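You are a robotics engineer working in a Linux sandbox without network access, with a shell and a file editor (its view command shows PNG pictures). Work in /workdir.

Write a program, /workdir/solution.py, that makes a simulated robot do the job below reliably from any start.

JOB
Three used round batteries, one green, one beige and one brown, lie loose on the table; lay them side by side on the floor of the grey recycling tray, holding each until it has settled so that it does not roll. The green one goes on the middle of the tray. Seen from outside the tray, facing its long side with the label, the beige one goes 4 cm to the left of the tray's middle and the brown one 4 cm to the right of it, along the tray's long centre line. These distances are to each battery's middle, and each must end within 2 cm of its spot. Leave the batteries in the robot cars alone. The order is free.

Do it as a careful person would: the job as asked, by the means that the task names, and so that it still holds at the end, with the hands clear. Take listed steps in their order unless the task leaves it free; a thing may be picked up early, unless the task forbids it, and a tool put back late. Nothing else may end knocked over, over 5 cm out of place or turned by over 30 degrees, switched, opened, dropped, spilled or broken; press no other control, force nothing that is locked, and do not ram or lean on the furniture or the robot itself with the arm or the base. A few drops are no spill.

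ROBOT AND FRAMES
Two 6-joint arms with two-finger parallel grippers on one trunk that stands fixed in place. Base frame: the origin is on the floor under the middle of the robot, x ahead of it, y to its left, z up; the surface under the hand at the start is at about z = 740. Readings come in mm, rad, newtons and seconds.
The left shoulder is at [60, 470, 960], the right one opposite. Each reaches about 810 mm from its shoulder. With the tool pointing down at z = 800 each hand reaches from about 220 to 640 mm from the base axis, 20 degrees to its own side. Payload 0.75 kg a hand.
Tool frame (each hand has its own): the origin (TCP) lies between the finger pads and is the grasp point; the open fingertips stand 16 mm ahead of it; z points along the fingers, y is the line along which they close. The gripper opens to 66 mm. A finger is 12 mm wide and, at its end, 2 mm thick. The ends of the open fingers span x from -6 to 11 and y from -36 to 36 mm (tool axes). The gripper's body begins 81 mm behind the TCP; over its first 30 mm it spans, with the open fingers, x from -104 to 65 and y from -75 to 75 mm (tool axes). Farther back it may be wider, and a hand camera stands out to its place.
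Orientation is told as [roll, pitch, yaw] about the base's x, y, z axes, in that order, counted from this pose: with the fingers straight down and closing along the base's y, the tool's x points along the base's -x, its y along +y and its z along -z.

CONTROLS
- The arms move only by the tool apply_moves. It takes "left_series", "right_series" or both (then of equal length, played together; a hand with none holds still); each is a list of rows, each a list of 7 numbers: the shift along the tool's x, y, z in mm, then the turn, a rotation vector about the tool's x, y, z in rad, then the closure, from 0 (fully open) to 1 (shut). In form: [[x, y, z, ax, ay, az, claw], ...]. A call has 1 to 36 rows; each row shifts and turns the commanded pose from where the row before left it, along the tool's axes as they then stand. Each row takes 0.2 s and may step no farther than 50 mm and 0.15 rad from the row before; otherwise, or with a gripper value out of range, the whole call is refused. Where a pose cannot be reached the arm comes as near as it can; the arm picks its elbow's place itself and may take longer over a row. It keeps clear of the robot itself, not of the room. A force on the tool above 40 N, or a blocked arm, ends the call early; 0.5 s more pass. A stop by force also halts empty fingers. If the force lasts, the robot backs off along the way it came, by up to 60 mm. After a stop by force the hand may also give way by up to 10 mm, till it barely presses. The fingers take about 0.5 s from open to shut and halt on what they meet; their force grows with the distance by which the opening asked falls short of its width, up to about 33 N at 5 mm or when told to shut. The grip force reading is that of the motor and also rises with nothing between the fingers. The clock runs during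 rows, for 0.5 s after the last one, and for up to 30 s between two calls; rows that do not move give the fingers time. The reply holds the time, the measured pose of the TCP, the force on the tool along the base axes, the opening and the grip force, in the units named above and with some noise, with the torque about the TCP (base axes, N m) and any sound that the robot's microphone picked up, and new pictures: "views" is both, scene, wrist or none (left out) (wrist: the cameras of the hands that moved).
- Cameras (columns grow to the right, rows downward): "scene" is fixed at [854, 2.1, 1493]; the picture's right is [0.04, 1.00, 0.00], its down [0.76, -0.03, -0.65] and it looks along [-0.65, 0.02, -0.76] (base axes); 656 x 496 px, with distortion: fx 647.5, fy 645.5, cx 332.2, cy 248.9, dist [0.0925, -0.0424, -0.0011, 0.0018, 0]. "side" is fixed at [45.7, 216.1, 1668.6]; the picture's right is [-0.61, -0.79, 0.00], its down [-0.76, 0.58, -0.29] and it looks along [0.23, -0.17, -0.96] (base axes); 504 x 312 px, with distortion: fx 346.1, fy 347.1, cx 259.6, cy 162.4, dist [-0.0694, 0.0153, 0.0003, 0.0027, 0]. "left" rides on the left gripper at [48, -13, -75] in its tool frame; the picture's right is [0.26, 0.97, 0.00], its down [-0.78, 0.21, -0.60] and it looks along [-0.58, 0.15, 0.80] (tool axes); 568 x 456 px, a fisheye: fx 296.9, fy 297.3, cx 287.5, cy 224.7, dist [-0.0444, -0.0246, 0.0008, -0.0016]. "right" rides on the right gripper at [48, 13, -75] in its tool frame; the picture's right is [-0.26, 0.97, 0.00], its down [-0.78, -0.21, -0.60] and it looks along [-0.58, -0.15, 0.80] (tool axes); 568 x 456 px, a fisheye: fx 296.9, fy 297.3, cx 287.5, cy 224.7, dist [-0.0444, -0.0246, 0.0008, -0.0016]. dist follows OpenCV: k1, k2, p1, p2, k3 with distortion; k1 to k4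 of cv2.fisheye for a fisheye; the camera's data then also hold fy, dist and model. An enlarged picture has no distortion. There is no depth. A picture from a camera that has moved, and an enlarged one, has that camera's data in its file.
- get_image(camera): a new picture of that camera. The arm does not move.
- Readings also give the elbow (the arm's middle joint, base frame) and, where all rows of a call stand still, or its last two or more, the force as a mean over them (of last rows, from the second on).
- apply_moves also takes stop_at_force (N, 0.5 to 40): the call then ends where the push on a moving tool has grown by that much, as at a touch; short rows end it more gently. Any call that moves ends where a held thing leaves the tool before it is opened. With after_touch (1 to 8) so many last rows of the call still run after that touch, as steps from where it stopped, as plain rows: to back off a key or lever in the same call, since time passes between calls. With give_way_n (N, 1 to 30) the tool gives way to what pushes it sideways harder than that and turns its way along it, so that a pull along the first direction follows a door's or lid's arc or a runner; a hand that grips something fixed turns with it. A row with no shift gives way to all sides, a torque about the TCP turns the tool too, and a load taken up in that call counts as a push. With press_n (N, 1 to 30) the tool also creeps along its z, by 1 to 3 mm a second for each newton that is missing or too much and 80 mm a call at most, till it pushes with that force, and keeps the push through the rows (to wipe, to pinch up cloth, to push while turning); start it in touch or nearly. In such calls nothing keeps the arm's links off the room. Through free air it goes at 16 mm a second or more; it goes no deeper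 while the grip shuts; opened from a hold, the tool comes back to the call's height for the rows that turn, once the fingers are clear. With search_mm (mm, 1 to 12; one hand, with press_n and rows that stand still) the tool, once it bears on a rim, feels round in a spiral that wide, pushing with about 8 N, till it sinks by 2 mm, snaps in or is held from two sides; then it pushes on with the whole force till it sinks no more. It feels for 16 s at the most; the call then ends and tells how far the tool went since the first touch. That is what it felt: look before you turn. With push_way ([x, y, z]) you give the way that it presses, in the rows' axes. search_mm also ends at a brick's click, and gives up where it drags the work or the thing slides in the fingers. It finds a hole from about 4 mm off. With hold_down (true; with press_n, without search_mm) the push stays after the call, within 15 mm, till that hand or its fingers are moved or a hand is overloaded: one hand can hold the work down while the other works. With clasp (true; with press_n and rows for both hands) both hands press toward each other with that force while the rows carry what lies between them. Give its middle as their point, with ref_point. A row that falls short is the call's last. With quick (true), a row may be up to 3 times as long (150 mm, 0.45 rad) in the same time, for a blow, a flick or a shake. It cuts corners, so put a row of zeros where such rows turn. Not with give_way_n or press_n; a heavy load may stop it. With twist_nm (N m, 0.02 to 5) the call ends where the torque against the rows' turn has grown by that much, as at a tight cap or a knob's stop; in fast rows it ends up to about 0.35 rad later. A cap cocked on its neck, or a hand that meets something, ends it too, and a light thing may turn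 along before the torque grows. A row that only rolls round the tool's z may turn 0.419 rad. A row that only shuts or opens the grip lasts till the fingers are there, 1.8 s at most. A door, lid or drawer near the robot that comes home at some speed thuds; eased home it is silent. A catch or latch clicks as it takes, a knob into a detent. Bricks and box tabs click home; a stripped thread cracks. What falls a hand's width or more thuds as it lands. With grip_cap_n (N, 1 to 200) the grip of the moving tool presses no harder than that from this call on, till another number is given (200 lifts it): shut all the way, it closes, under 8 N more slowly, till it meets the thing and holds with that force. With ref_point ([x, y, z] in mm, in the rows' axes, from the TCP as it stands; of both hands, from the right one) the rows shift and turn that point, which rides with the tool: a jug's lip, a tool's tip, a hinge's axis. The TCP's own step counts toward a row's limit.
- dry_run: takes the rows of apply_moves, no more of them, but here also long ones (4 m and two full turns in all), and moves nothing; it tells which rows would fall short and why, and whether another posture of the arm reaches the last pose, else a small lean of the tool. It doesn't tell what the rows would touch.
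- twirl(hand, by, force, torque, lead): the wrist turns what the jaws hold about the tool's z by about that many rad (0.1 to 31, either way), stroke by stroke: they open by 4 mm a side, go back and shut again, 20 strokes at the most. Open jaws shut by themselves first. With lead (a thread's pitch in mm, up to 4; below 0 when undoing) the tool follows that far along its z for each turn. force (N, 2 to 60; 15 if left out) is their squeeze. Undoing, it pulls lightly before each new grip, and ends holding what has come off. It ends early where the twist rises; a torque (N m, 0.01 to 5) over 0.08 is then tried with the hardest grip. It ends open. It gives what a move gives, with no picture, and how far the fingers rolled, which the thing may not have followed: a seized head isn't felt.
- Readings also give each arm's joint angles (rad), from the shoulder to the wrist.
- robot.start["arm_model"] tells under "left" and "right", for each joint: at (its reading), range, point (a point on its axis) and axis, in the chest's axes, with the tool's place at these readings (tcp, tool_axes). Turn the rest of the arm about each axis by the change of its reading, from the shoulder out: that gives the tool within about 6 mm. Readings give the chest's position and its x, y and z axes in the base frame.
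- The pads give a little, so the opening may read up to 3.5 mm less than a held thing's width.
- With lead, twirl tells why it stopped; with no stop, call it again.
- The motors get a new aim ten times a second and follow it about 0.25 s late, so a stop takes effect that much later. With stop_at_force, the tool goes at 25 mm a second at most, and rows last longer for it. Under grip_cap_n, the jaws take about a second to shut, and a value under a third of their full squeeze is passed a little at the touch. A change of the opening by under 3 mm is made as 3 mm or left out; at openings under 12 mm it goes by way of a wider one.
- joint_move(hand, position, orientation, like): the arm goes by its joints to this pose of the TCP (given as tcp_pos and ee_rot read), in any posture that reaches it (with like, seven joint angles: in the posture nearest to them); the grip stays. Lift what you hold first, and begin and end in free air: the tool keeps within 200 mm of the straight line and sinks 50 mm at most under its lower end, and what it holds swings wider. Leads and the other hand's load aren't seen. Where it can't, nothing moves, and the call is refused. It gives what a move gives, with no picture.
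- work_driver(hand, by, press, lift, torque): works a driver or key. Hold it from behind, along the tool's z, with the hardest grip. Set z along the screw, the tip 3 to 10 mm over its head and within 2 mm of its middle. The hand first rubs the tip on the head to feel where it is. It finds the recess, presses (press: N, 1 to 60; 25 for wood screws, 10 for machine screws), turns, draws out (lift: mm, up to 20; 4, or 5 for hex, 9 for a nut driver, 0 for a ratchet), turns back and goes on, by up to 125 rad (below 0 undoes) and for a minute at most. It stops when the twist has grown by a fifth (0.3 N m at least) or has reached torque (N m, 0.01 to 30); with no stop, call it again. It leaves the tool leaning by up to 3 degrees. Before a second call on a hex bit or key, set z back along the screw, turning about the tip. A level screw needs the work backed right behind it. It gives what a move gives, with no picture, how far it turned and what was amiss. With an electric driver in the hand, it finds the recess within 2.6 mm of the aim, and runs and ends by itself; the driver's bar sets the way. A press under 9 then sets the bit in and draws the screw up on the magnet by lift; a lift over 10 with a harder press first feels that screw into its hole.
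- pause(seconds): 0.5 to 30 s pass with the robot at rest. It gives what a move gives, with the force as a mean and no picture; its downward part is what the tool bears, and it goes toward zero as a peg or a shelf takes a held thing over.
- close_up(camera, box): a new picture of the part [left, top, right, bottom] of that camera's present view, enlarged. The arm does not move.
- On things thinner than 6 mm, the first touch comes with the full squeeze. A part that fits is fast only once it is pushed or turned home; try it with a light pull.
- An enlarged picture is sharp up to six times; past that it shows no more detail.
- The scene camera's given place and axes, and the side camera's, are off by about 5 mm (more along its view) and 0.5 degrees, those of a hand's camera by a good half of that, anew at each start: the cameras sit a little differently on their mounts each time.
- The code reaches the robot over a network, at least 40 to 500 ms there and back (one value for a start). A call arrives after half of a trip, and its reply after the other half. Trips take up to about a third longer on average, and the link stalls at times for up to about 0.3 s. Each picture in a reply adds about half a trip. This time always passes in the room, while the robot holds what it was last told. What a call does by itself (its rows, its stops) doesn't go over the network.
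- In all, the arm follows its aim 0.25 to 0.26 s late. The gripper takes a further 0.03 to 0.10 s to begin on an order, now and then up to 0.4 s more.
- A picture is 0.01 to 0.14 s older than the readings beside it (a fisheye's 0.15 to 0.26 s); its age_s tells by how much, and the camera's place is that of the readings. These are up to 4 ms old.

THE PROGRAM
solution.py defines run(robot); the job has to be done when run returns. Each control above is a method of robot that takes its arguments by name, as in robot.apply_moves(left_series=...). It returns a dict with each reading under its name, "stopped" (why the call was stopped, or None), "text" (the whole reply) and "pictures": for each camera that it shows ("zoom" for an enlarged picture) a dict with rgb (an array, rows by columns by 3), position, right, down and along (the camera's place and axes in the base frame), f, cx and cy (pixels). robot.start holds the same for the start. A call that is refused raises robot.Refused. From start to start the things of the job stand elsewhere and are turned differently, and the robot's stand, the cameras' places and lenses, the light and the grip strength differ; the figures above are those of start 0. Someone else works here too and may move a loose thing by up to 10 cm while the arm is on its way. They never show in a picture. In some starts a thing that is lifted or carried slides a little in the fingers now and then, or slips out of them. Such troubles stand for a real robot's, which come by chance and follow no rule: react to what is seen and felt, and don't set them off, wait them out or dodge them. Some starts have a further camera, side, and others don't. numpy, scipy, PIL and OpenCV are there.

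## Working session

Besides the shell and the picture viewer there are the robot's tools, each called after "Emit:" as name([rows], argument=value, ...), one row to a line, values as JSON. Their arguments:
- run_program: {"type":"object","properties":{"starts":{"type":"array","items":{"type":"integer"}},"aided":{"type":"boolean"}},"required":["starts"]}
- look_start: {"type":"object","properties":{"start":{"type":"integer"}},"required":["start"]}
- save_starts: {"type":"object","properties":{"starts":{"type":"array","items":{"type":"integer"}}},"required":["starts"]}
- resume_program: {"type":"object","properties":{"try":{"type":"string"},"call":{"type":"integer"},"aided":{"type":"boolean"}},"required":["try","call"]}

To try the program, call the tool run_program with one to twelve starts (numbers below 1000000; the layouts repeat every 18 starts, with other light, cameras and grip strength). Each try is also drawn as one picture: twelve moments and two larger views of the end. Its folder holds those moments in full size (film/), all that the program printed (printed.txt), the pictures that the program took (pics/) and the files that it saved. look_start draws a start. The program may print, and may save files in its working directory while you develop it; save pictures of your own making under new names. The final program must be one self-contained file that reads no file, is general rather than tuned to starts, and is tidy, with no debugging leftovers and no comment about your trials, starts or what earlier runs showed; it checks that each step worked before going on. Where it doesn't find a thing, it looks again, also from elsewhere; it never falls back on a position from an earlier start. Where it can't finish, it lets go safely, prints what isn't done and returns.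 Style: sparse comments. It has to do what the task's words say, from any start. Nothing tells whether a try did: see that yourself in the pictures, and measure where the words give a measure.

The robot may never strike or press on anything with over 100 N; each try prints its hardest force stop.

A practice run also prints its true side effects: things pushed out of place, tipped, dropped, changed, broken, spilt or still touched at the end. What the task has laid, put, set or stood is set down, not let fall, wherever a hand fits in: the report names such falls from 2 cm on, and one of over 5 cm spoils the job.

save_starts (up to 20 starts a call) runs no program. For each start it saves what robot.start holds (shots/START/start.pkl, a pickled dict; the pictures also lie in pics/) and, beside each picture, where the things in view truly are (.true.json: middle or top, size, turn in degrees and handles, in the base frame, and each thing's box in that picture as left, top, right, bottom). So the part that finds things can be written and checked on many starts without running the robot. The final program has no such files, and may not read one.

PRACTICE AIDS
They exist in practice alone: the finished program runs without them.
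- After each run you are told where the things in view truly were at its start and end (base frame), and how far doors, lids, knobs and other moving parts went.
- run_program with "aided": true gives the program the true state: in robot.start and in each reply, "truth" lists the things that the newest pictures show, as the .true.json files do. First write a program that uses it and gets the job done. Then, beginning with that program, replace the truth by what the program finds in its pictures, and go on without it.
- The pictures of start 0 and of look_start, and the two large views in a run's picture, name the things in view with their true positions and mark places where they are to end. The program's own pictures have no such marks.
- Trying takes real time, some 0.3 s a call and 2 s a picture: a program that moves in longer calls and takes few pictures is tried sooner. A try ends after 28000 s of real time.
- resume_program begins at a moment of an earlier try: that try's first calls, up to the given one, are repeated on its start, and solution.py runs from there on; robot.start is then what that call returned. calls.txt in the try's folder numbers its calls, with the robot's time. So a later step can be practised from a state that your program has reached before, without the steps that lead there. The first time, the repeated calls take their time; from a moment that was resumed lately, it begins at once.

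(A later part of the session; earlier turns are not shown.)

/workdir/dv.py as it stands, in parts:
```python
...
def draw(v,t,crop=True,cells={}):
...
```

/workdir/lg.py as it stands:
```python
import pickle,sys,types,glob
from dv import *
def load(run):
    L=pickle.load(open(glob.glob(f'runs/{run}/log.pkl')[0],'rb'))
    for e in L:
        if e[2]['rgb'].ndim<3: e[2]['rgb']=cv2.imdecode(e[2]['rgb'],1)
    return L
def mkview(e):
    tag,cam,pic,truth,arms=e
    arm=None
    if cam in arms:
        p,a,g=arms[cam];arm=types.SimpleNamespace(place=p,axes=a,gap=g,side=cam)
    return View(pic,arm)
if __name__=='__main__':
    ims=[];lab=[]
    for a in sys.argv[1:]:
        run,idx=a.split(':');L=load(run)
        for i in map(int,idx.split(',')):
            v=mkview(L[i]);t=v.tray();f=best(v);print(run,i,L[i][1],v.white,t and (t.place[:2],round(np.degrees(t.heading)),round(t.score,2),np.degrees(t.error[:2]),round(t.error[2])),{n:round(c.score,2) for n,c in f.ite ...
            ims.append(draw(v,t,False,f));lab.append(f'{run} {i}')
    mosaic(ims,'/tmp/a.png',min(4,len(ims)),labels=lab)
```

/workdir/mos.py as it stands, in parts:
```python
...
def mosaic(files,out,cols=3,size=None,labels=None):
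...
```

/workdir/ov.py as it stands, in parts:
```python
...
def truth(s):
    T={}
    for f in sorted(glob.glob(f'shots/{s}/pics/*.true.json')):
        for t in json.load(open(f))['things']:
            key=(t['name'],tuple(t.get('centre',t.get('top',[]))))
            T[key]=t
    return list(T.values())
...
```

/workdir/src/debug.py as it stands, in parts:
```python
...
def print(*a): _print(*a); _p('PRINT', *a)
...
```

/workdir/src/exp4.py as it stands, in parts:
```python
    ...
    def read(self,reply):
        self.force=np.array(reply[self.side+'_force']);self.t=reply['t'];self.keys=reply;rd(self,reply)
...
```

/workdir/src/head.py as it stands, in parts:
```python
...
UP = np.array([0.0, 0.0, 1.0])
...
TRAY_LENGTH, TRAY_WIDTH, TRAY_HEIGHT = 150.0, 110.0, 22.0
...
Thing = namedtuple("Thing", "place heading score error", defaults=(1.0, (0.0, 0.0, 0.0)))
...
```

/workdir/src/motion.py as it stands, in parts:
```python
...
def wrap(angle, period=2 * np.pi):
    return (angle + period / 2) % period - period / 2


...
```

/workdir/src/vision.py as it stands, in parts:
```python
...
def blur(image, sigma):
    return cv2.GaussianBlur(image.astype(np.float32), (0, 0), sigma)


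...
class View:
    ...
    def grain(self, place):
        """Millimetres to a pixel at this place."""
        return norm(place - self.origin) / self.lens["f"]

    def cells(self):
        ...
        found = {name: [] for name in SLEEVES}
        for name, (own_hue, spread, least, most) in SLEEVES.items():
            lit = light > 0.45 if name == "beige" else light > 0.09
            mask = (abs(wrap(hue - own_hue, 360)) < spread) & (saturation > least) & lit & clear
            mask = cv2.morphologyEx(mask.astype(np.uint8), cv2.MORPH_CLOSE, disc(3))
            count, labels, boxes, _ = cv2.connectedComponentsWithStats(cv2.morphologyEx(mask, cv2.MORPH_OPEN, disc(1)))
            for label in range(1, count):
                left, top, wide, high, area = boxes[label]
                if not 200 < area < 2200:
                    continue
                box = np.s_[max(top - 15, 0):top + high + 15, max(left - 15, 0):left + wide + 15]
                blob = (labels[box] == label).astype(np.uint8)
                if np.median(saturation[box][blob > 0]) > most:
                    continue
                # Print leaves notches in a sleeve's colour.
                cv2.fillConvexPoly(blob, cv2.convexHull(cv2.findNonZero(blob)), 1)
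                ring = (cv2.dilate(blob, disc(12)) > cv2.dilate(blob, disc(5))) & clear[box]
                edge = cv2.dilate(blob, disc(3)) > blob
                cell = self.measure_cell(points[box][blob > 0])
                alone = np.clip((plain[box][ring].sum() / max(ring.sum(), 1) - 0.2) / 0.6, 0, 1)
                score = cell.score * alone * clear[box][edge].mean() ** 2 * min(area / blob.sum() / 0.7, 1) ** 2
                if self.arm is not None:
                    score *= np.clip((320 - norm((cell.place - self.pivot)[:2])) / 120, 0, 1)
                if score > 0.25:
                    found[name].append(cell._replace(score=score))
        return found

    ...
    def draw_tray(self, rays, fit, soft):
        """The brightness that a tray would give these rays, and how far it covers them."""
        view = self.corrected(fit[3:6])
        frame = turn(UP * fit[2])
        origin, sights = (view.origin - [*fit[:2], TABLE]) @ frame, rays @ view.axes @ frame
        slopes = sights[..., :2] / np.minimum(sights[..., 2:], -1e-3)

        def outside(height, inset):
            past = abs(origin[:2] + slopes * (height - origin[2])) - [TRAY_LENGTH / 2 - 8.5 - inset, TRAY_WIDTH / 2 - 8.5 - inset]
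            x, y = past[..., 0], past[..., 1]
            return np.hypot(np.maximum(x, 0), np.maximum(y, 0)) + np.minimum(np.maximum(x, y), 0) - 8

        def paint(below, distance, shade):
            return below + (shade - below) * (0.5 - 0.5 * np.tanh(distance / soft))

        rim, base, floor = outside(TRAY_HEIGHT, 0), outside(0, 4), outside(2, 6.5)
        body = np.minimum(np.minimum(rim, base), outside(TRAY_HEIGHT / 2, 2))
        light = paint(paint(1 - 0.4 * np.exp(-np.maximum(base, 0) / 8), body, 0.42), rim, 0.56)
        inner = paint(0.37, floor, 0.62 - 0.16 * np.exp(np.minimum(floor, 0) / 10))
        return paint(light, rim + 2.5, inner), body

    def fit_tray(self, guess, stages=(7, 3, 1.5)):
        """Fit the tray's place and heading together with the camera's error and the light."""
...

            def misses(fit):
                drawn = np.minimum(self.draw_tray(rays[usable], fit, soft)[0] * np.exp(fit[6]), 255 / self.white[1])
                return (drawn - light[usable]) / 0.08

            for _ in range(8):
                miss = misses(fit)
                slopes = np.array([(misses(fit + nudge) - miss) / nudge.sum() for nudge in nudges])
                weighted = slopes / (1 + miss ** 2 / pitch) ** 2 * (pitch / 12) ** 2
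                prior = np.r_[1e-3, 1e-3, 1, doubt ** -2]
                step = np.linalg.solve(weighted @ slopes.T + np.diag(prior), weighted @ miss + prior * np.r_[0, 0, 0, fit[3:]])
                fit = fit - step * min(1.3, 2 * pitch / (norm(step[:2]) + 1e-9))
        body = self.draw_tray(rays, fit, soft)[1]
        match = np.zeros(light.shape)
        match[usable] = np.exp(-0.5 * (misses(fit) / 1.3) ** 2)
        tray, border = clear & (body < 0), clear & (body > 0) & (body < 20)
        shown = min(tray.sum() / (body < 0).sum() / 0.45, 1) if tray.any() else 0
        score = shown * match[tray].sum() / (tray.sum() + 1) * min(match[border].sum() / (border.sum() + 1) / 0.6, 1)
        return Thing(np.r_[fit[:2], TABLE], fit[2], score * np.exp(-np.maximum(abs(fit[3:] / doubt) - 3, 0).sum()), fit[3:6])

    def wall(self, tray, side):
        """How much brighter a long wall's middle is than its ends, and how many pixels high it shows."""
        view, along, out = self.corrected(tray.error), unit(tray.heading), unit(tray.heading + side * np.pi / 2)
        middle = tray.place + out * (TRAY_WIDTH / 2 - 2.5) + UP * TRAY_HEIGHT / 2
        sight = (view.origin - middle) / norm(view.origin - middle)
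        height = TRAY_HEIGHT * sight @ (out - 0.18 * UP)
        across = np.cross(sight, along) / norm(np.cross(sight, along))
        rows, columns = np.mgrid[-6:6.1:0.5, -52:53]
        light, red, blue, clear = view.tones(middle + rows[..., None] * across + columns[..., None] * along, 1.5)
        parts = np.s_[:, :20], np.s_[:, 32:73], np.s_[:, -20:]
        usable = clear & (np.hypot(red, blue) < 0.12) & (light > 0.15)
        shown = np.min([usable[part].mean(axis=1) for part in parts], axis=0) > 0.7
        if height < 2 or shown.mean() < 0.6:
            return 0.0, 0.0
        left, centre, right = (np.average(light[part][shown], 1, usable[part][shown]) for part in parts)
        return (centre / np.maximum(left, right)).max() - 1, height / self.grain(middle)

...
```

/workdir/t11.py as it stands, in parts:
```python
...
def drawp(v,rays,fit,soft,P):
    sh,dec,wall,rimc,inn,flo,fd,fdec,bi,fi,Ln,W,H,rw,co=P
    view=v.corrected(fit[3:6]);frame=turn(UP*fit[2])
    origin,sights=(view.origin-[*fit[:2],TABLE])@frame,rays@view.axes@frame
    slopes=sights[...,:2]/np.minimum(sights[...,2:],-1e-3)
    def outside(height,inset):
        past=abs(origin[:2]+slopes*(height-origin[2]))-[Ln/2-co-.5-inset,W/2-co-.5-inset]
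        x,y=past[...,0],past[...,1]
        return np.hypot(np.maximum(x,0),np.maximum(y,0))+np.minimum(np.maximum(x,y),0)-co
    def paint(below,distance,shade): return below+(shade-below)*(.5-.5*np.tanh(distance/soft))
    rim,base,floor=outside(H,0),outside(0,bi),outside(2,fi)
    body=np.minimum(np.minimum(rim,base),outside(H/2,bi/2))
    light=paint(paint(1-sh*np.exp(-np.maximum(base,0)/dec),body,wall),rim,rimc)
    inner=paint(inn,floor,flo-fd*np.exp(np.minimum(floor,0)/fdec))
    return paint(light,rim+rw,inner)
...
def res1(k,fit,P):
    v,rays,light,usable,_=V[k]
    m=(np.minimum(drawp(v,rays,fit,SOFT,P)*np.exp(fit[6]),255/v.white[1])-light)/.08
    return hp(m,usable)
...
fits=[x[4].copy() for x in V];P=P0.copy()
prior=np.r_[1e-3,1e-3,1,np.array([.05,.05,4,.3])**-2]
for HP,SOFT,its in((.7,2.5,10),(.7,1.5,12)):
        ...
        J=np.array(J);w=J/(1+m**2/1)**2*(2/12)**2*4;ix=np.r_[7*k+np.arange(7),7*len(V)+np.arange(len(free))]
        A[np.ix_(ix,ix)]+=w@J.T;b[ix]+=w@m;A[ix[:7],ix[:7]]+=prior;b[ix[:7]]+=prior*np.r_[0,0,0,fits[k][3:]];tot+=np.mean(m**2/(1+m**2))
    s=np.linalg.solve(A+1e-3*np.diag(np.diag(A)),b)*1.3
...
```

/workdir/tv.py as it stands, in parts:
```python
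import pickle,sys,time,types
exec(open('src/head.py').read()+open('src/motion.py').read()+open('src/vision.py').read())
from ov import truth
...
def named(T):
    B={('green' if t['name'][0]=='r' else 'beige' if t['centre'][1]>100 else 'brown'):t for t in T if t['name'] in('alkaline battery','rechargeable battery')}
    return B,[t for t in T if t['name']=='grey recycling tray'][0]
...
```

View /tmp/a.png

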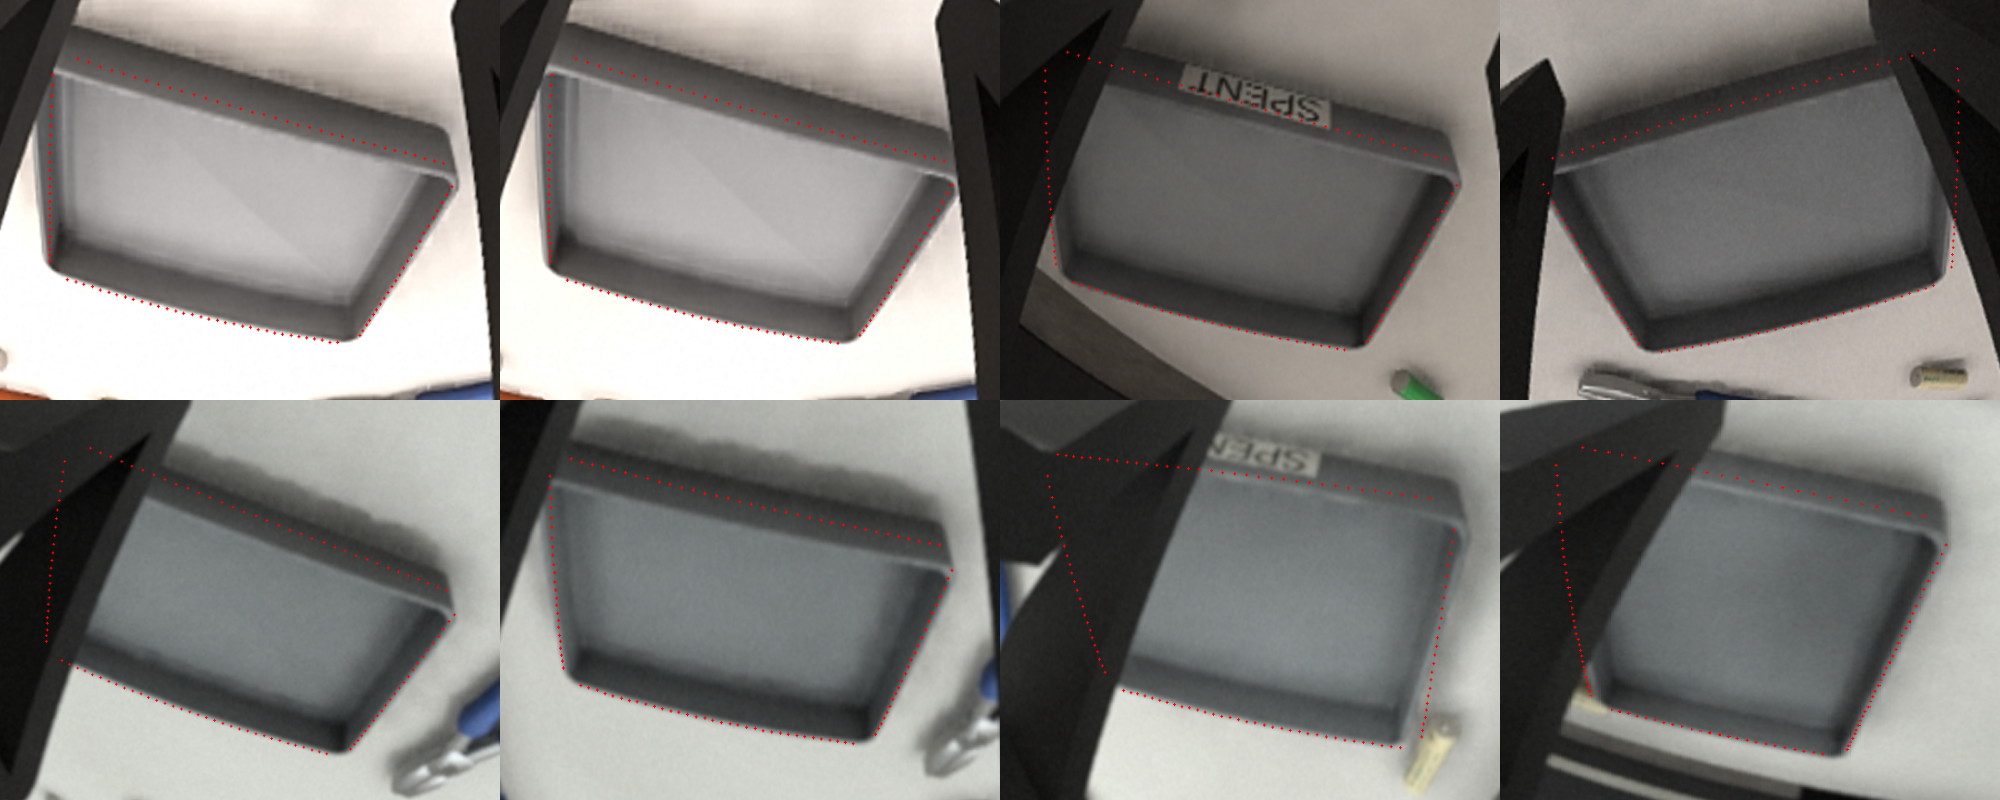

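```bash
cd /workdir && export OMP_NUM_THREADS=1 OPENBLAS_NUM_THREADS=1 && python - <<'E'
from lg import *
for s in (0,1,8,14,30,31):
    B,tr=named(truth(s));print(tr)
E
sed -e 's/^free=.*/free=np.array([0,1,2,3,4,5,6,7,8,10,11,12,14])/' -e 's/    view=v.corrected(fit\[3:6\]);frame/    fi=bi+2;rw=2\n    view=v.corrected(fit[3:6]);frame/' -e 's/^P0=.*/P0=np.array([.6,12,.34,.5,.3,.61,.2,10,3,6.5,150,106,22,2.5,8.])/' -e 's/\[.05,.05,4,.3\]/[.05,.05,2,.3]/' t11.py > t12.py; python t12.py
```

```text
{'name': 'grey recycling tray', 'centre': [369.0, 47.0, 751.0], 'size': [150.0, 110.0, 22.0], 'yaw': 64.0, 'tilt': 0, 'foot_top_z': [740.0, 762.0], 'box': [210, 111, 268, 157]}
{'name': 'grey recycling tray', 'centre': [349.0, 39.0, 751.0], 'size': [150.0, 110.0, 22.0], 'yaw': -172.0, 'tilt': 0, 'foot_top_z': [740.0, 762.0], 'box': [217, 167, 267, 224]}
{'name': 'grey recycling tray', 'centre': [341.0, 168.0, 751.0], 'size': [150.0, 110.0, 22.0], 'yaw': 5.0, 'tilt': 0, 'foot_top_z': [740.0, 762.0], 'box': [149, 123, 228, 197]}
{'name': 'grey recycling tray', 'centre': [318.0, -59.0, 751.0], 'size': [150.0, 110.0, 22.0], 'yaw': 128.0, 'tilt': 0, 'foot_top_z': [740.0, 762.0], 'box': [248, 126, 318, 183]}
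{'name': 'grey recycling tray', 'centre': [326.0, 72.0, 751.0], 'size': [150.0, 110.0, 22.0], 'yaw': -6.0, 'tilt': 0, 'foot_top_z': [740.0, 762.0], 'box': [213, 106, 285, 182]}
{'name': 'grey recycling tray', 'centre': [385.0, 73.0, 751.0], 'size': [150.0, 110.0, 22.0], 'yaw': 129.0, 'tilt': 0, 'foot_top_z': [740.0, 762.0], 'box': [179, 156, 224, 205]}
0.1483 {'shadow': 0.38, 'decay': 13.13, 'wall': 0.39, 'rim': 0.53, 'inner': 0.3, 'floor': 0.62, 'fdark': 0.27, 'fdecay': 10.19, 'binset': 0.26, 'finset': 6.5, 'L': 147.17, 'W': 105.68, 'H': 22.17, 'rimw': 2.5, 'corner': 8.85}
0.1121 {'shadow': 0.51, 'decay': 10.94, 'wall': 0.36, 'rim': 0.39, 'inner': 0.28, 'floor': 0.62, 'fdark': 0.07, 'fdecay': 13.1, 'binset': 0.6, 'finset': 6.5, 'L': 144.38, 'W': 104.14, 'H': 21.97, 'rimw': 2.5, 'corner': 7.73}
0.2888 {'shadow': 0.44, 'decay': 12.64, 'wall': 0.43, 'rim': 0.4, 'inner': 0.29, 'floor': 0.47, 'fdark': 0.0, 'fdecay': -5.71, 'binset': -0.13, 'finset': 6.5, 'L': 144.19, 'W': 104.28, 'H': 21.84, 'rimw': 2.5, 'corner': 7.27}
0.143 {'shadow': 0.5, 'decay': 12.3, 'wall': 0.35, 'rim': 0.38, 'inner': 0.31, 'floor': 0.55, 'fdark': -0.0, 'fdecay': -5.62, 'binset': 0.13, 'finset': 6.5, 'L': 142.99, 'W': 103.06, 'H': 21.77, 'rimw': 2.5, 'corner': 6.65}
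0.1445 {'shadow': 0.56, 'decay': 11.74, 'wall': 0.34, 'rim': 0.41, 'inner': 0.32, 'floor': 0.55, 'fdark': -0.0, 'fdecay': -6.17, 'binset': 0.51, 'finset': 6.5, 'L': 144.3, 'W': 103.51, 'H': 21.79, 'rimw': 2.5, 'corner': 6.94}
0.13 {'shadow': 0.56, 'decay': 12.07, 'wall': 0.34, 'rim': 0.44, 'inner': 0.31, 'floor': 0.11, 'fdark': -0.38, 'fdecay': -943.67, 'binset': 0.5, 'finset': 6.5, 'L': 145.21, 'W': 103.66, 'H': 21.73, 'rimw': 2.5, 'corner': 7.42}
0.1501 {'shadow': 0.54, 'decay': 12.14, 'wall': 0.34, 'rim': 0.47, 'inner': 0.3, 'floor': 0.09, 'fdark': -0.37, 'fdecay': 8329719160.18, 'binset': 0.56, 'finset': 6.5, 'L': 145.59, 'W': 104.0, 'H': 21.29, 'rimw': 2.5, 'corner': 7.77}Traceback (most recent call last):
  File "/workdir/t12.py", line 49, in <module>
    s=np.linalg.solve(A+1e-3*np.diag(np.diag(A)),b)*1.3
      ~~~~~~~~~~~~~~~^^^^^^^^^^^^^^^^^^^^^^^^^^^^^^
    r = gufunc(a, b, signature=signature)
    raise LinAlgError("Singular matrix")
numpy.linalg.LinAlgError: Singular matrix
```

View /tmp/a.png

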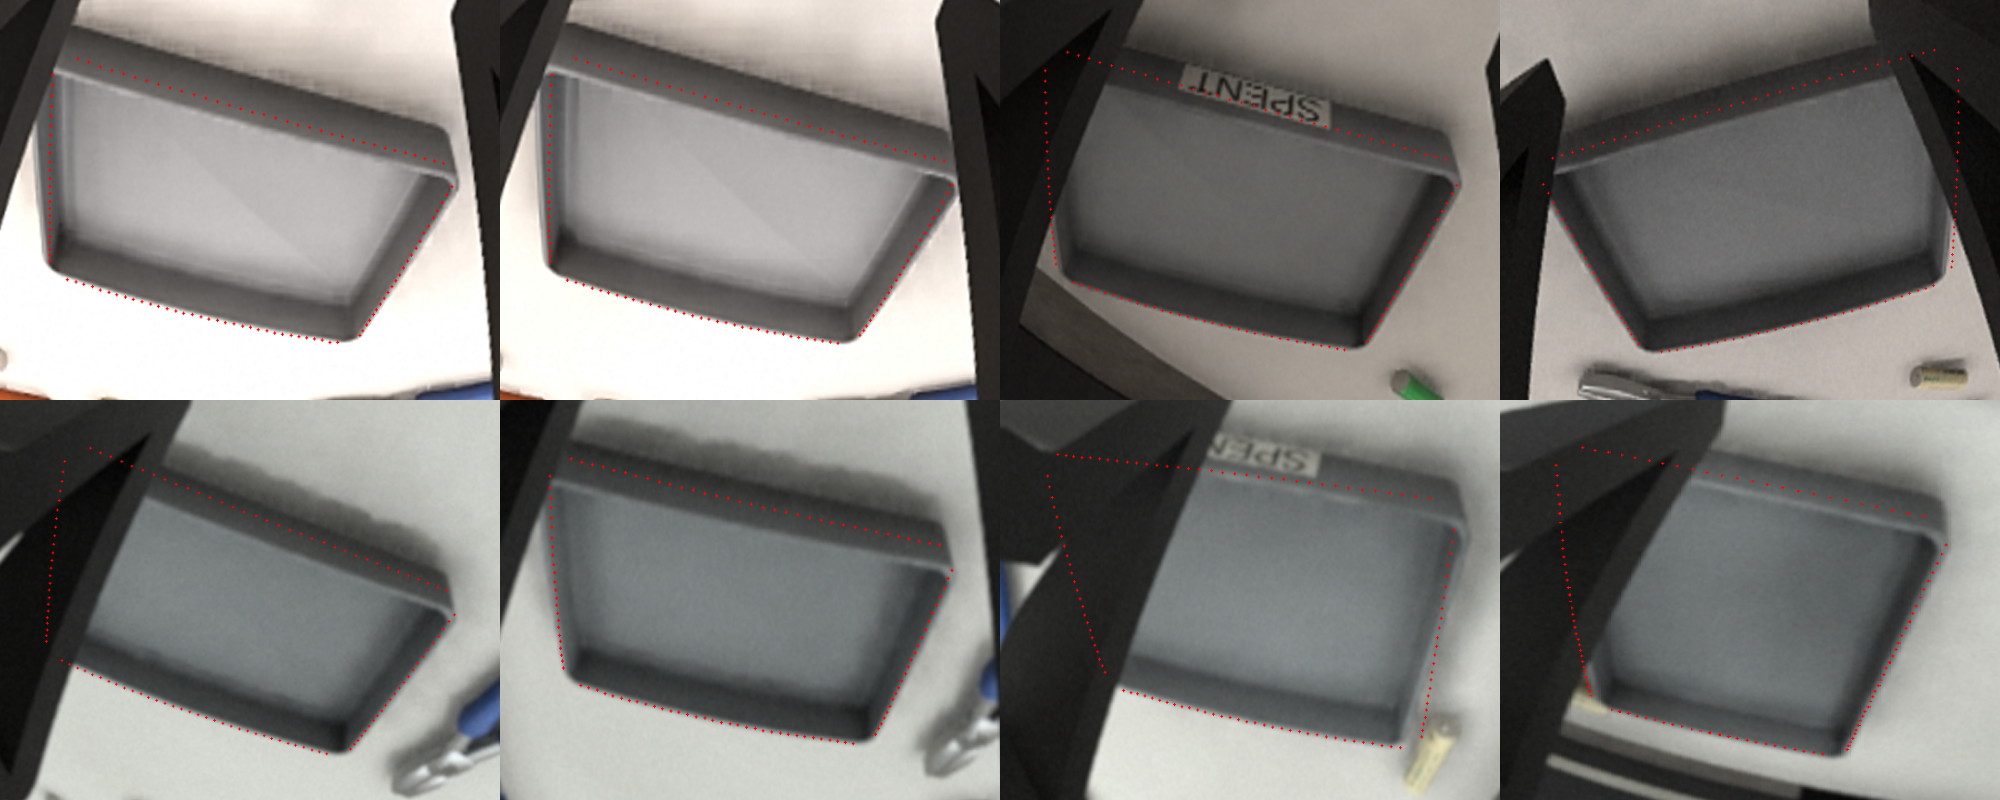

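```bash
cd /workdir && export OMP_NUM_THREADS=1 OPENBLAS_NUM_THREADS=1 && python - <<'E'
s=open('t12.py').read()
s=s.replace("free=np.array([0,1,2,3,4,5,6,7,8,10,11,12,14])","free=np.array([0,1,2,3,4,5,6,8,10,11,14])").replace("P0=np.array([.6,12,.34,.5,.3,.61,.2,10,3,6.5,150,106,22,2.5,8.])","P0=np.array([.55,12,.34,.45,.3,.61,.2,10,0.5,6.5,147,106,22,2.5,7.])")
s=s.replace("V=[]\n","""V=[]
for st in range(20,40):
    d=pickle.load(open(f'shots/{st}/start.pkl','rb'));B,tr=named(truth(st));g=Thing(np.r_[tr['centre'][:2],740.],np.radians(tr['yaw']))
    e=('',"scene",d['pictures']['scene'],None,{});D.append((st,'scene',e,tuple(mkview(e).fit_tray(g)),tuple(g)))
""")
s=s.replace("A[ix[:7],ix[:7]]+=prior;b[ix[:7]]+=prior*np.r_[0,0,0,fits[k][3:]]","pr=prior if V[k][0].arm else np.r_[1e-3,1e-3,1,np.array([.001,.001,1,.3])**-2];A[ix[:7],ix[:7]]+=pr;b[ix[:7]]+=pr*np.r_[0,0,0,fits[k][3:]]").replace("[.05,.05,2,.3]","[.05,.05,4,.3]").replace("drawp(v,rays,fit,SOFT,P)","drawp(v,rays,fit,np.hypot(SOFT,v.grain(np.r_[fit[:2],740])),P)")
open('t12.py','w').write(s)
E
python t12.py
```

```text
0.1459 {'shadow': 0.39, 'decay': 13.07, 'wall': 0.39, 'rim': 0.5, 'inner': 0.31, 'floor': 0.62, 'fdark': 0.25, 'fdecay': 10.0, 'binset': -0.32, 'finset': 6.5, 'L': 148.39, 'W': 107.89, 'H': 22.0, 'rimw': 2.5, 'corner': 8.92}
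0.1238 {'shadow': 0.45, 'decay': 8.48, 'wall': 0.41, 'rim': 0.53, 'inner': 0.31, 'floor': 0.63, 'fdark': 0.18, 'fdecay': 10.0, 'binset': 0.08, 'finset': 6.5, 'L': 148.18, 'W': 107.9, 'H': 22.0, 'rimw': 2.5, 'corner': 9.72}
0.1282 {'shadow': 0.18, 'decay': 12.87, 'wall': 0.4, 'rim': 0.5, 'inner': 0.3, 'floor': 0.63, 'fdark': 0.27, 'fdecay': 10.0, 'binset': -1.91, 'finset': 6.5, 'L': 148.47, 'W': 108.46, 'H': 22.0, 'rimw': 2.5, 'corner': 11.03}
0.1341 {'shadow': 0.38, 'decay': 6.46, 'wall': 0.4, 'rim': 0.5, 'inner': 0.3, 'floor': 0.63, 'fdark': 0.21, 'fdecay': 10.0, 'binset': -1.31, 'finset': 6.5, 'L': 148.28, 'W': 108.26, 'H': 22.0, 'rimw': 2.5, 'corner': 10.74}
0.1423 {'shadow': 0.29, 'decay': 11.71, 'wall': 0.41, 'rim': 0.52, 'inner': 0.32, 'floor': 0.63, 'fdark': 0.26, 'fdecay': 10.0, 'binset': -1.51, 'finset': 6.5, 'L': 148.94, 'W': 108.92, 'H': 22.0, 'rimw': 2.5, 'corner': 11.48}
0.1187 {'shadow': 0.47, 'decay': 11.32, 'wall': 0.43, 'rim': 0.58, 'inner': 0.32, 'floor': 0.62, 'fdark': 0.23, 'fdecay': 10.0, 'binset': -0.22, 'finset': 6.5, 'L': 149.04, 'W': 108.53, 'H': 22.0, 'rimw': 2.5, 'corner': 10.5}
0.1176 {'shadow': 0.43, 'decay': 12.25, 'wall': 0.43, 'rim': 0.61, 'inner': 0.31, 'floor': 0.62, 'fdark': 0.25, 'fdecay': 10.0, 'binset': -0.32, 'finset': 6.5, 'L': 148.98, 'W': 108.42, 'H': 22.0, 'rimw': 2.5, 'corner': 9.98}
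0.1177 {'shadow': 0.49, 'decay': 10.5, 'wall': 0.43, 'rim': 0.62, 'inner': 0.32, 'floor': 0.63, 'fdark': 0.21, 'fdecay': 10.0, 'binset': 0.58, 'finset': 6.5, 'L': 148.95, 'W': 108.29, 'H': 22.0, 'rimw': 2.5, 'corner': 9.3}
003_start0 3 [11.6  6.8] [11.6 -7.4] [-2.9  0.1  0.3] 10.4 0.13
003_start0 9 [ 3.2 -0.3] [-0.5 -3.9] [ 1.2 -0.5  0.3] 4.0 -0.07
003_start0 13 [2.8 0.3] [-4.3 -5.2] [ 1.3 -1.   0.8] 4.0 -0.03
003_start0 26 [9.9 9.4] [ 0.  -0.9] [ 2.6 -2.1 -1.2] -1.1 -0.04
003_start0 41 [10.6 -4.8] [ 1.  -1.4] [ 2.9 -3.  -0.7] 0.2 -0.02
003_start0 45 [11.9 -0.3] [ 0.4 -2.3] [ 2.8 -1.7 -0.3] -0.4 -0.01
011_start0 2 [11.5  6.3] [13.9 -4. ] [-2.5 -0.   0.9] 12.3 0.08
011_start0 19 [3.8 3.6] [ 0.6 -2.7] [-0.6 -3.5 -0.7] 0.5 -0.03
011_start0 21 [ 6.2 10.1] [ 0.1 -1.1] [-0.9 -1.5 -0.8] -0.8 -0.02
011_start0 32 [ 2.7 -0.7] [-2.7 -3.5] [ 1.2 -0.9  1. ] 4.0 -0.05
011_start14 2 [ 3.1 12.3] [-6.2 -6.2] [-3.9 -1.5 -1.2] 4.6 -0.03
011_start14 3 [-4.7 -9.8] [8.2 5.4] [ 0.5  1.5 -0.2] -1.3 -0.06
011_start14 6 [-4.1  8.9] [  4.5 -15.6] [-3.7 -1.5 -0.8] -0.2 -0.09
011_start14 9 [  2.1 -13.4] [-1.  -6.9] [ 0.4  0.2 -0.9] 2.7 -0.04
011_start8 2 [-20.2   6.7] [ 3.  -7.6] [-11.9   3.6  -0.3] 9.4 -0.03
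011_start8 5 [-21.5   5.3] [ 1.3 -6.8] [-11.5   5.    0. ] 16.3 -0.02
011_start8 6 [ 17.4 -10.3] [1.6 4.3] [-6.8  0.4 -0.8] 5.2 -0.03
011_start8 9 [-19.2   8.1] [ 1.2 -9.2] [-10.9   2.9   0.4] 7.0 -0.04
011_start8 12 [ 6.2 17.2] [-5.3 -0.1] [-9.6 -0.2  1.4] 3.7 -0.02
011_start8 18 [-17.6   3.7] [ 3.1 -9.9] [-11.6   3.7  -0.1] 10.1 -0.02
20 scene [1.2 2. ] [-4.   2.7] [0.1 0.  0.1] 0.8 0.03
21 scene [-10.4  -2.5] [2.1 2.6] [-0.3  0.1 -0. ] 0.7 0.05
22 scene [ 0.8 -5.7] [-2.  3.] [-0.4  0.1  0. ] 0.3 -0.02
23 scene [  1.  -11.4] [ 0.1 -0.9] [0.3 0.  0. ] -0.1 -0.05
24 scene [-11.1   0.2] [-4.8 -0.7] [0.3 0.  0. ] -0.7 0.0
25 scene [ 2.2 -4.7] [-0.2 -1.5] [-0.6  0.   0.1] 0.1 0.02
26 scene [ 4.4 -7.3] [-2.5  1.5] [-0.  0.  0.] -0.4 0.02
27 scene [5.6 0.3] [ 1.7 -0.9] [ 0.7 -0.  -0. ] -0.1 0.02
28 scene [-1.  5.] [ 0.8 -1. ] [ 0.3 -0.   0. ] -0.1 0.06
29 scene [6.2 6.7] [-4.  -0.5] [0.8 0.  0.1] -0.1 -0.02
30 scene [ 8.2 -6.7] [-3.3 -0.3] [0. 0. 0.] 0.2 0.02
31 scene [-15.    2.1] [ 1.8 -0.4] [-0.5  0.  -0. ] -0.1 0.04
32 scene [-6.  -8.7] [1.  0.9] [-0.7  0.   0. ] 0.8 0.03
33 scene [13.   2.1] [-3.6 -2.5] [-0.1  0.   0. ] -0.1 -0.03
34 scene [-7.8  3.8] [-1.8  2.3] [0.3 0.  0. ] 0.1 0.01
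35 scene [-6.2  7.2] [-9.1 -0.8] [0.1 0.1 0.2] 0.2 -0.01
36 scene [-0.1 -4. ] [-3.8  5.1] [1.  0.1 0.1] 0.9 0.02
37 scene [ 3.2 -5.8] [-1.5  0.4] [ 0.7 -0.   0. ] -0.6 -0.0
38 scene [4.  5.5] [1.7 3.8] [0.4 0.1 0.1] 0.2 -0.01
39 scene [11.5  0.5] [-2.9  0.9] [-0.5  0.   0.1] 0.3 -0.02
```

View /tmp/a.png

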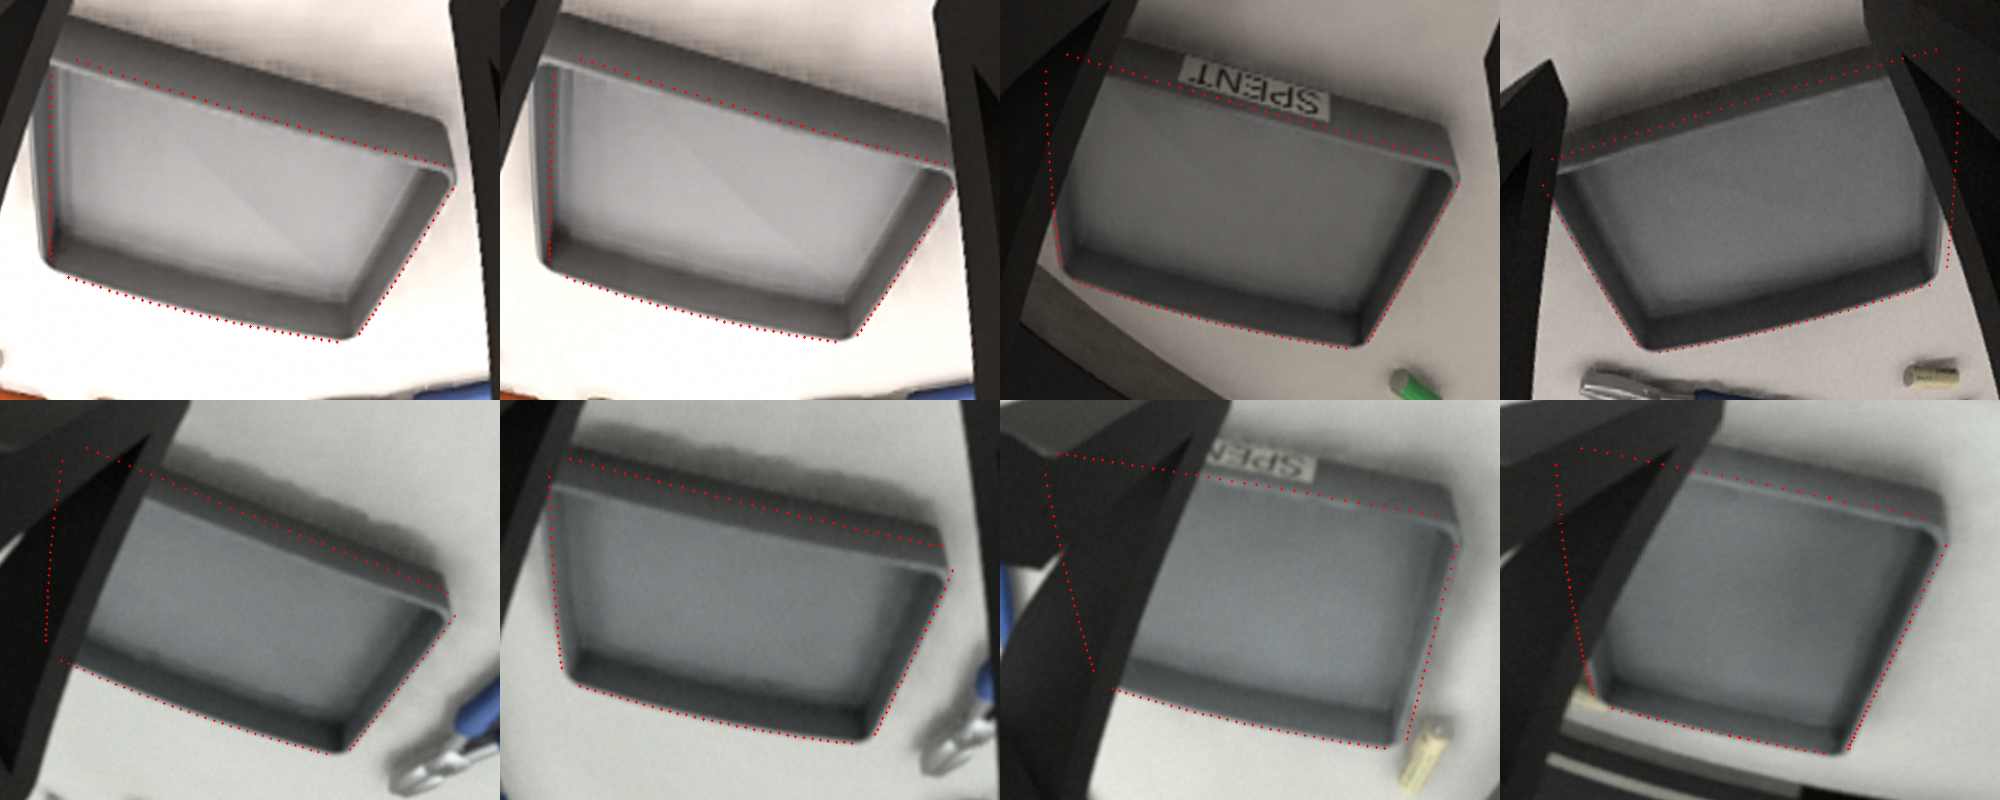

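```bash
cd /workdir && cp -r src src_v1 && python - <<'E'
import re
def sub(path,old,new):
    s=open(path).read();assert s.count(old)==1,(path,old,s.count(old));open(path,'w').write(s.replace(old,new))
V='src/vision.py'
sub(V,"[TRAY_LENGTH / 2 - 8.5 - inset, TRAY_WIDTH / 2 - 8.5 - inset]","[TRAY_LENGTH / 2 - 9, TRAY_WIDTH / 2 - 9]")
sub(V,"def outside(height, inset):","def outside(height):")
sub(V,"""        rim, base, floor = outside(TRAY_HEIGHT, 0), outside(0, 4), outside(2, 6.5)
        body = np.minimum(np.minimum(rim, base), outside(TRAY_HEIGHT / 2, 2))
        light = paint(paint(1 - 0.4 * np.exp(-np.maximum(base, 0) / 8), body, 0.42), rim, 0.56)
        inner = paint(0.37, floor, 0.62 - 0.16 * np.exp(np.minimum(floor, 0) / 10))
        return paint(light, rim + 2.5, inner), body
""","""        rim, base, floor = outside(TRAY_HEIGHT), outside(0), outside(2) + 2
        body = np.minimum(np.minimum(rim, base), outside(TRAY_HEIGHT / 2))
        light = paint(paint(1 - 0.47 * np.exp(-np.maximum(base, 0) / 11), body, 0.39), rim, 0.55)
        inner = paint(0.32, floor, 0.63 - 0.22 * np.exp(np.minimum(floor, 0) / 10))
        return paint(light, rim + 2, inner), body
""")
sub(V,"""            def misses(fit):
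                drawn = np.minimum(self.draw_tray(rays[usable], fit, soft)[0] * np.exp(fit[6]), 255 / self.white[1])
                return (drawn - light[usable]) / 0.08
""","""            def misses(fit, sharpen=0.7 if pitch < 2 else 0.0):
                drawn = np.minimum(self.draw_tray(rays, fit, soft)[0] * np.exp(fit[6]), 255 / self.white[1])
                miss = usable * (drawn - light) / 0.08
                # Edges count for more than soft shadows.
                return miss[usable] - sharpen * blur(miss, 4)[usable] / blur(usable, 4)[usable]
""")
sub(V,"np.exp(-0.5 * (misses(fit) / 1.3) ** 2)","np.exp(-0.5 * (misses(fit, 0) / 1.3) ** 2)")
sub(V,"out * (TRAY_WIDTH / 2 - 2.5)","out * TRAY_WIDTH / 2")
sub(V,"sight @ (out - 0.18 * UP)","sight @ out")
sub(V,"np.mgrid[-6:6.1:0.5, -52:53]","np.mgrid[-5:5.1:0.5, -50:51]")
sub(V,"np.s_[:, :20], np.s_[:, 32:73], np.s_[:, -20:]","np.s_[:, :19], np.s_[:, 30:71], np.s_[:, -19:]")
sub(V,"for part in parts], axis=0) > 0.7","for part in parts], axis=0) > 0.4")
sub(V,"""                if score > 0.25:
""","""                if score > (0.4 if self.arm is None else 0.25):
""")
sub(V,"""                if not 200 < area < 2200:
""","""                if not 200 < area < 2200 or min(top, left, len(mask) - top - high, len(mask.T) - left - wide) < 15:
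""")
sub(V,"np.s_[max(top - 15, 0):top + high + 15, max(left - 15, 0):left + wide + 15]","np.s_[top - 15:top + high + 15, left - 15:left + wide + 15]")
E
cat > t13.py <<'E'
from lg import *
D=pickle.load(open('/tmp/wv.pkl','rb'));ims=[]
for k,(r,i,e,t,g) in enumerate(D):
    v=mkview(e);g=Thing(*g);t0=time.time();t=v.fit_tray(g);dt=time.time()-t0
    print(r,i,round(t.score,2),(t.place-g.place)[:2],round(np.degrees(wrap(t.heading-g.heading,np.pi))),np.degrees(t.error[:2]),round(t.error[2]),np.round([v.wall(t,1),v.wall(t,-1)],2).tolist(),round(dt,2))
    if k in(0,1,11,19,20,23,24,25): ims.append(draw(v,t))
mosaic(ims,'/tmp/a.png',4,labels=['']*8)
E
export OMP_NUM_THREADS=1 OPENBLAS_NUM_THREADS=1; python t13.py
```

```text
003_start0 3 0.88 [11.8  6.2] -3 [-0.1  0.1] 10 [[0.01, 21.51], [0.0, 0.0]] 0.18
003_start0 9 0.86 [4.6 1.2] 1 [ 0.8 -0.1] 4 [[0.0, 0.0], [0.0, 0.0]] 0.18
003_start0 13 0.86 [5.1 2.8] 1 [ 0.2 -0.2] 5 [[0.0, 0.0], [0.0, 0.0]] 0.18
003_start0 24 0.77 [ 3.9 13.7] 4 [0.7 0.2] 4 [[0.0, 0.0], [0.0, 0.0]] 0.19
003_start0 25 0.84 [10.5 10.6] 3 [-1.6 -1.4] 0 [[0.0, 0.0], [0.0, 0.0]] 0.18
003_start0 26 0.77 [10.9 10.2] 3 [-1.5 -1.9] -1 [[0.0, 0.0], [0.0, 0.0]] 0.19
003_start0 29 0.9 [ 9.3 -0.5] 3 [ 0.1 -1.5] -1 [[0.0, 0.0], [0.0, 0.0]] 0.19
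003_start0 30 0.9 [ 8.7 -0.7] 4 [ 0.3 -0.9] 1 [[0.0, 0.0], [0.0, 0.0]] 0.19
003_start0 34 0.86 [ 8.1 -1.5] 3 [-0.4 -1.1] 2 [[0.0, 0.0], [0.0, 0.0]] 0.19
003_start0 41 0.68 [10.5 -4. ] 3 [-1.9 -0. ] -1 [[0.0, 0.0], [0.0, 0.0]] 0.19
003_start0 45 0.75 [12.4  0.1] 3 [-1.6 -0.3] 0 [[0.0, 0.0], [0.0, 0.0]] 0.18
011_start0 2 0.87 [11.1  5.7] -2 [-0.4  0.3] 10 [[0.02, 21.32], [0.0, 0.0]] 0.19
011_start0 19 0.83 [4.3 5.2] -1 [-2.  -0.5] -1 [[0.0, 0.0], [0.0, 0.0]] 0.18
011_start0 21 0.82 [6.6 9.9] -1 [-1.7 -0.8] 0 [[0.0, 0.0], [0.0, 0.0]] 0.19
011_start0 30 0.68 [6.3 2.9] 1 [0.6 0.2] 4 [[0.0, 0.0], [0.0, 0.0]] 0.19
011_start0 32 0.78 [4.6 0.8] 1 [-0.2  0.1] 4 [[0.0, 0.0], [0.0, 0.0]] 0.18
011_start0 53 0.67 [-2.6  6.3] 2 [ 0.4 -0.2] 2 [[0.0, 0.0], [0.0, 0.0]] 0.18
011_start0 70 0.69 [6.2 5.9] -1 [-2.4 -1.4] 2 [[0.0, 0.0], [0.0, 0.0]] 0.17
011_start0 71 0.71 [ 9.9 10.1] -1 [-1.7 -0.9] 3 [[0.03, 10.26], [0.0, 0.0]] 0.18
011_start14 2 0.93 [ 2.2 12.8] -4 [-1.1 -0.7] 5 [[0.0, 0.0], [0.0, 0.0]] 0.18
011_start14 3 0.89 [-2.3 -9.3] 1 [ 1.6 -0.8] -1 [[0.0, 0.0], [0.0, 0.0]] 0.19
011_start14 6 0.92 [-3.5 10.2] -4 [-0.9 -1. ] 2 [[0.0, 0.0], [0.0, 0.0]] 0.19
011_start14 9 0.92 [ 2.5 -8.9] 0 [ 1.8 -1. ] 3 [[0.0, 0.0], [0.0, 0.0]] 0.18
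011_start8 2 0.9 [-21.7   2.7] -11 [2.  0.6] 6 [[0.0, 0.0], [0.0, 0.0]] 0.18
011_start8 5 0.89 [-22.6  -0.1] -11 [2.6 0.6] 11 [[0.02, 21.09], [0.0, 0.0]] 0.18
011_start8 6 0.82 [18.6 -3.5] -4 [ 1.4 -2.6] 5 [[0.0, 0.0], [0.0, 0.0]] 0.18
011_start8 9 0.91 [-19.7   4.4] -10 [1.7 0.8] 5 [[0.0, 0.0], [0.0, 0.0]] 0.18
011_start8 12 0.81 [ 6.6 16.4] -10 [-1.4  1.4] 4 [[0.0, 0.0], [0.0, 0.0]] 0.18
011_start8 18 0.91 [-18.2   0.1] -11 [2.6 0.5] 9 [[0.0, 0.0], [0.0, 0.0]] 0.18
011_start8 19 0.8 [21.7 -3.4] -4 [ 1.2 -2.2] 6 [[0.0, 0.0], [0.0, 0.0]] 0.18
011_start8 25 0.82 [ 8.  16.2] -10 [-1.4  1.6] 4 [[0.0, 0.0], [0.0, 0.0]] 0.18
```

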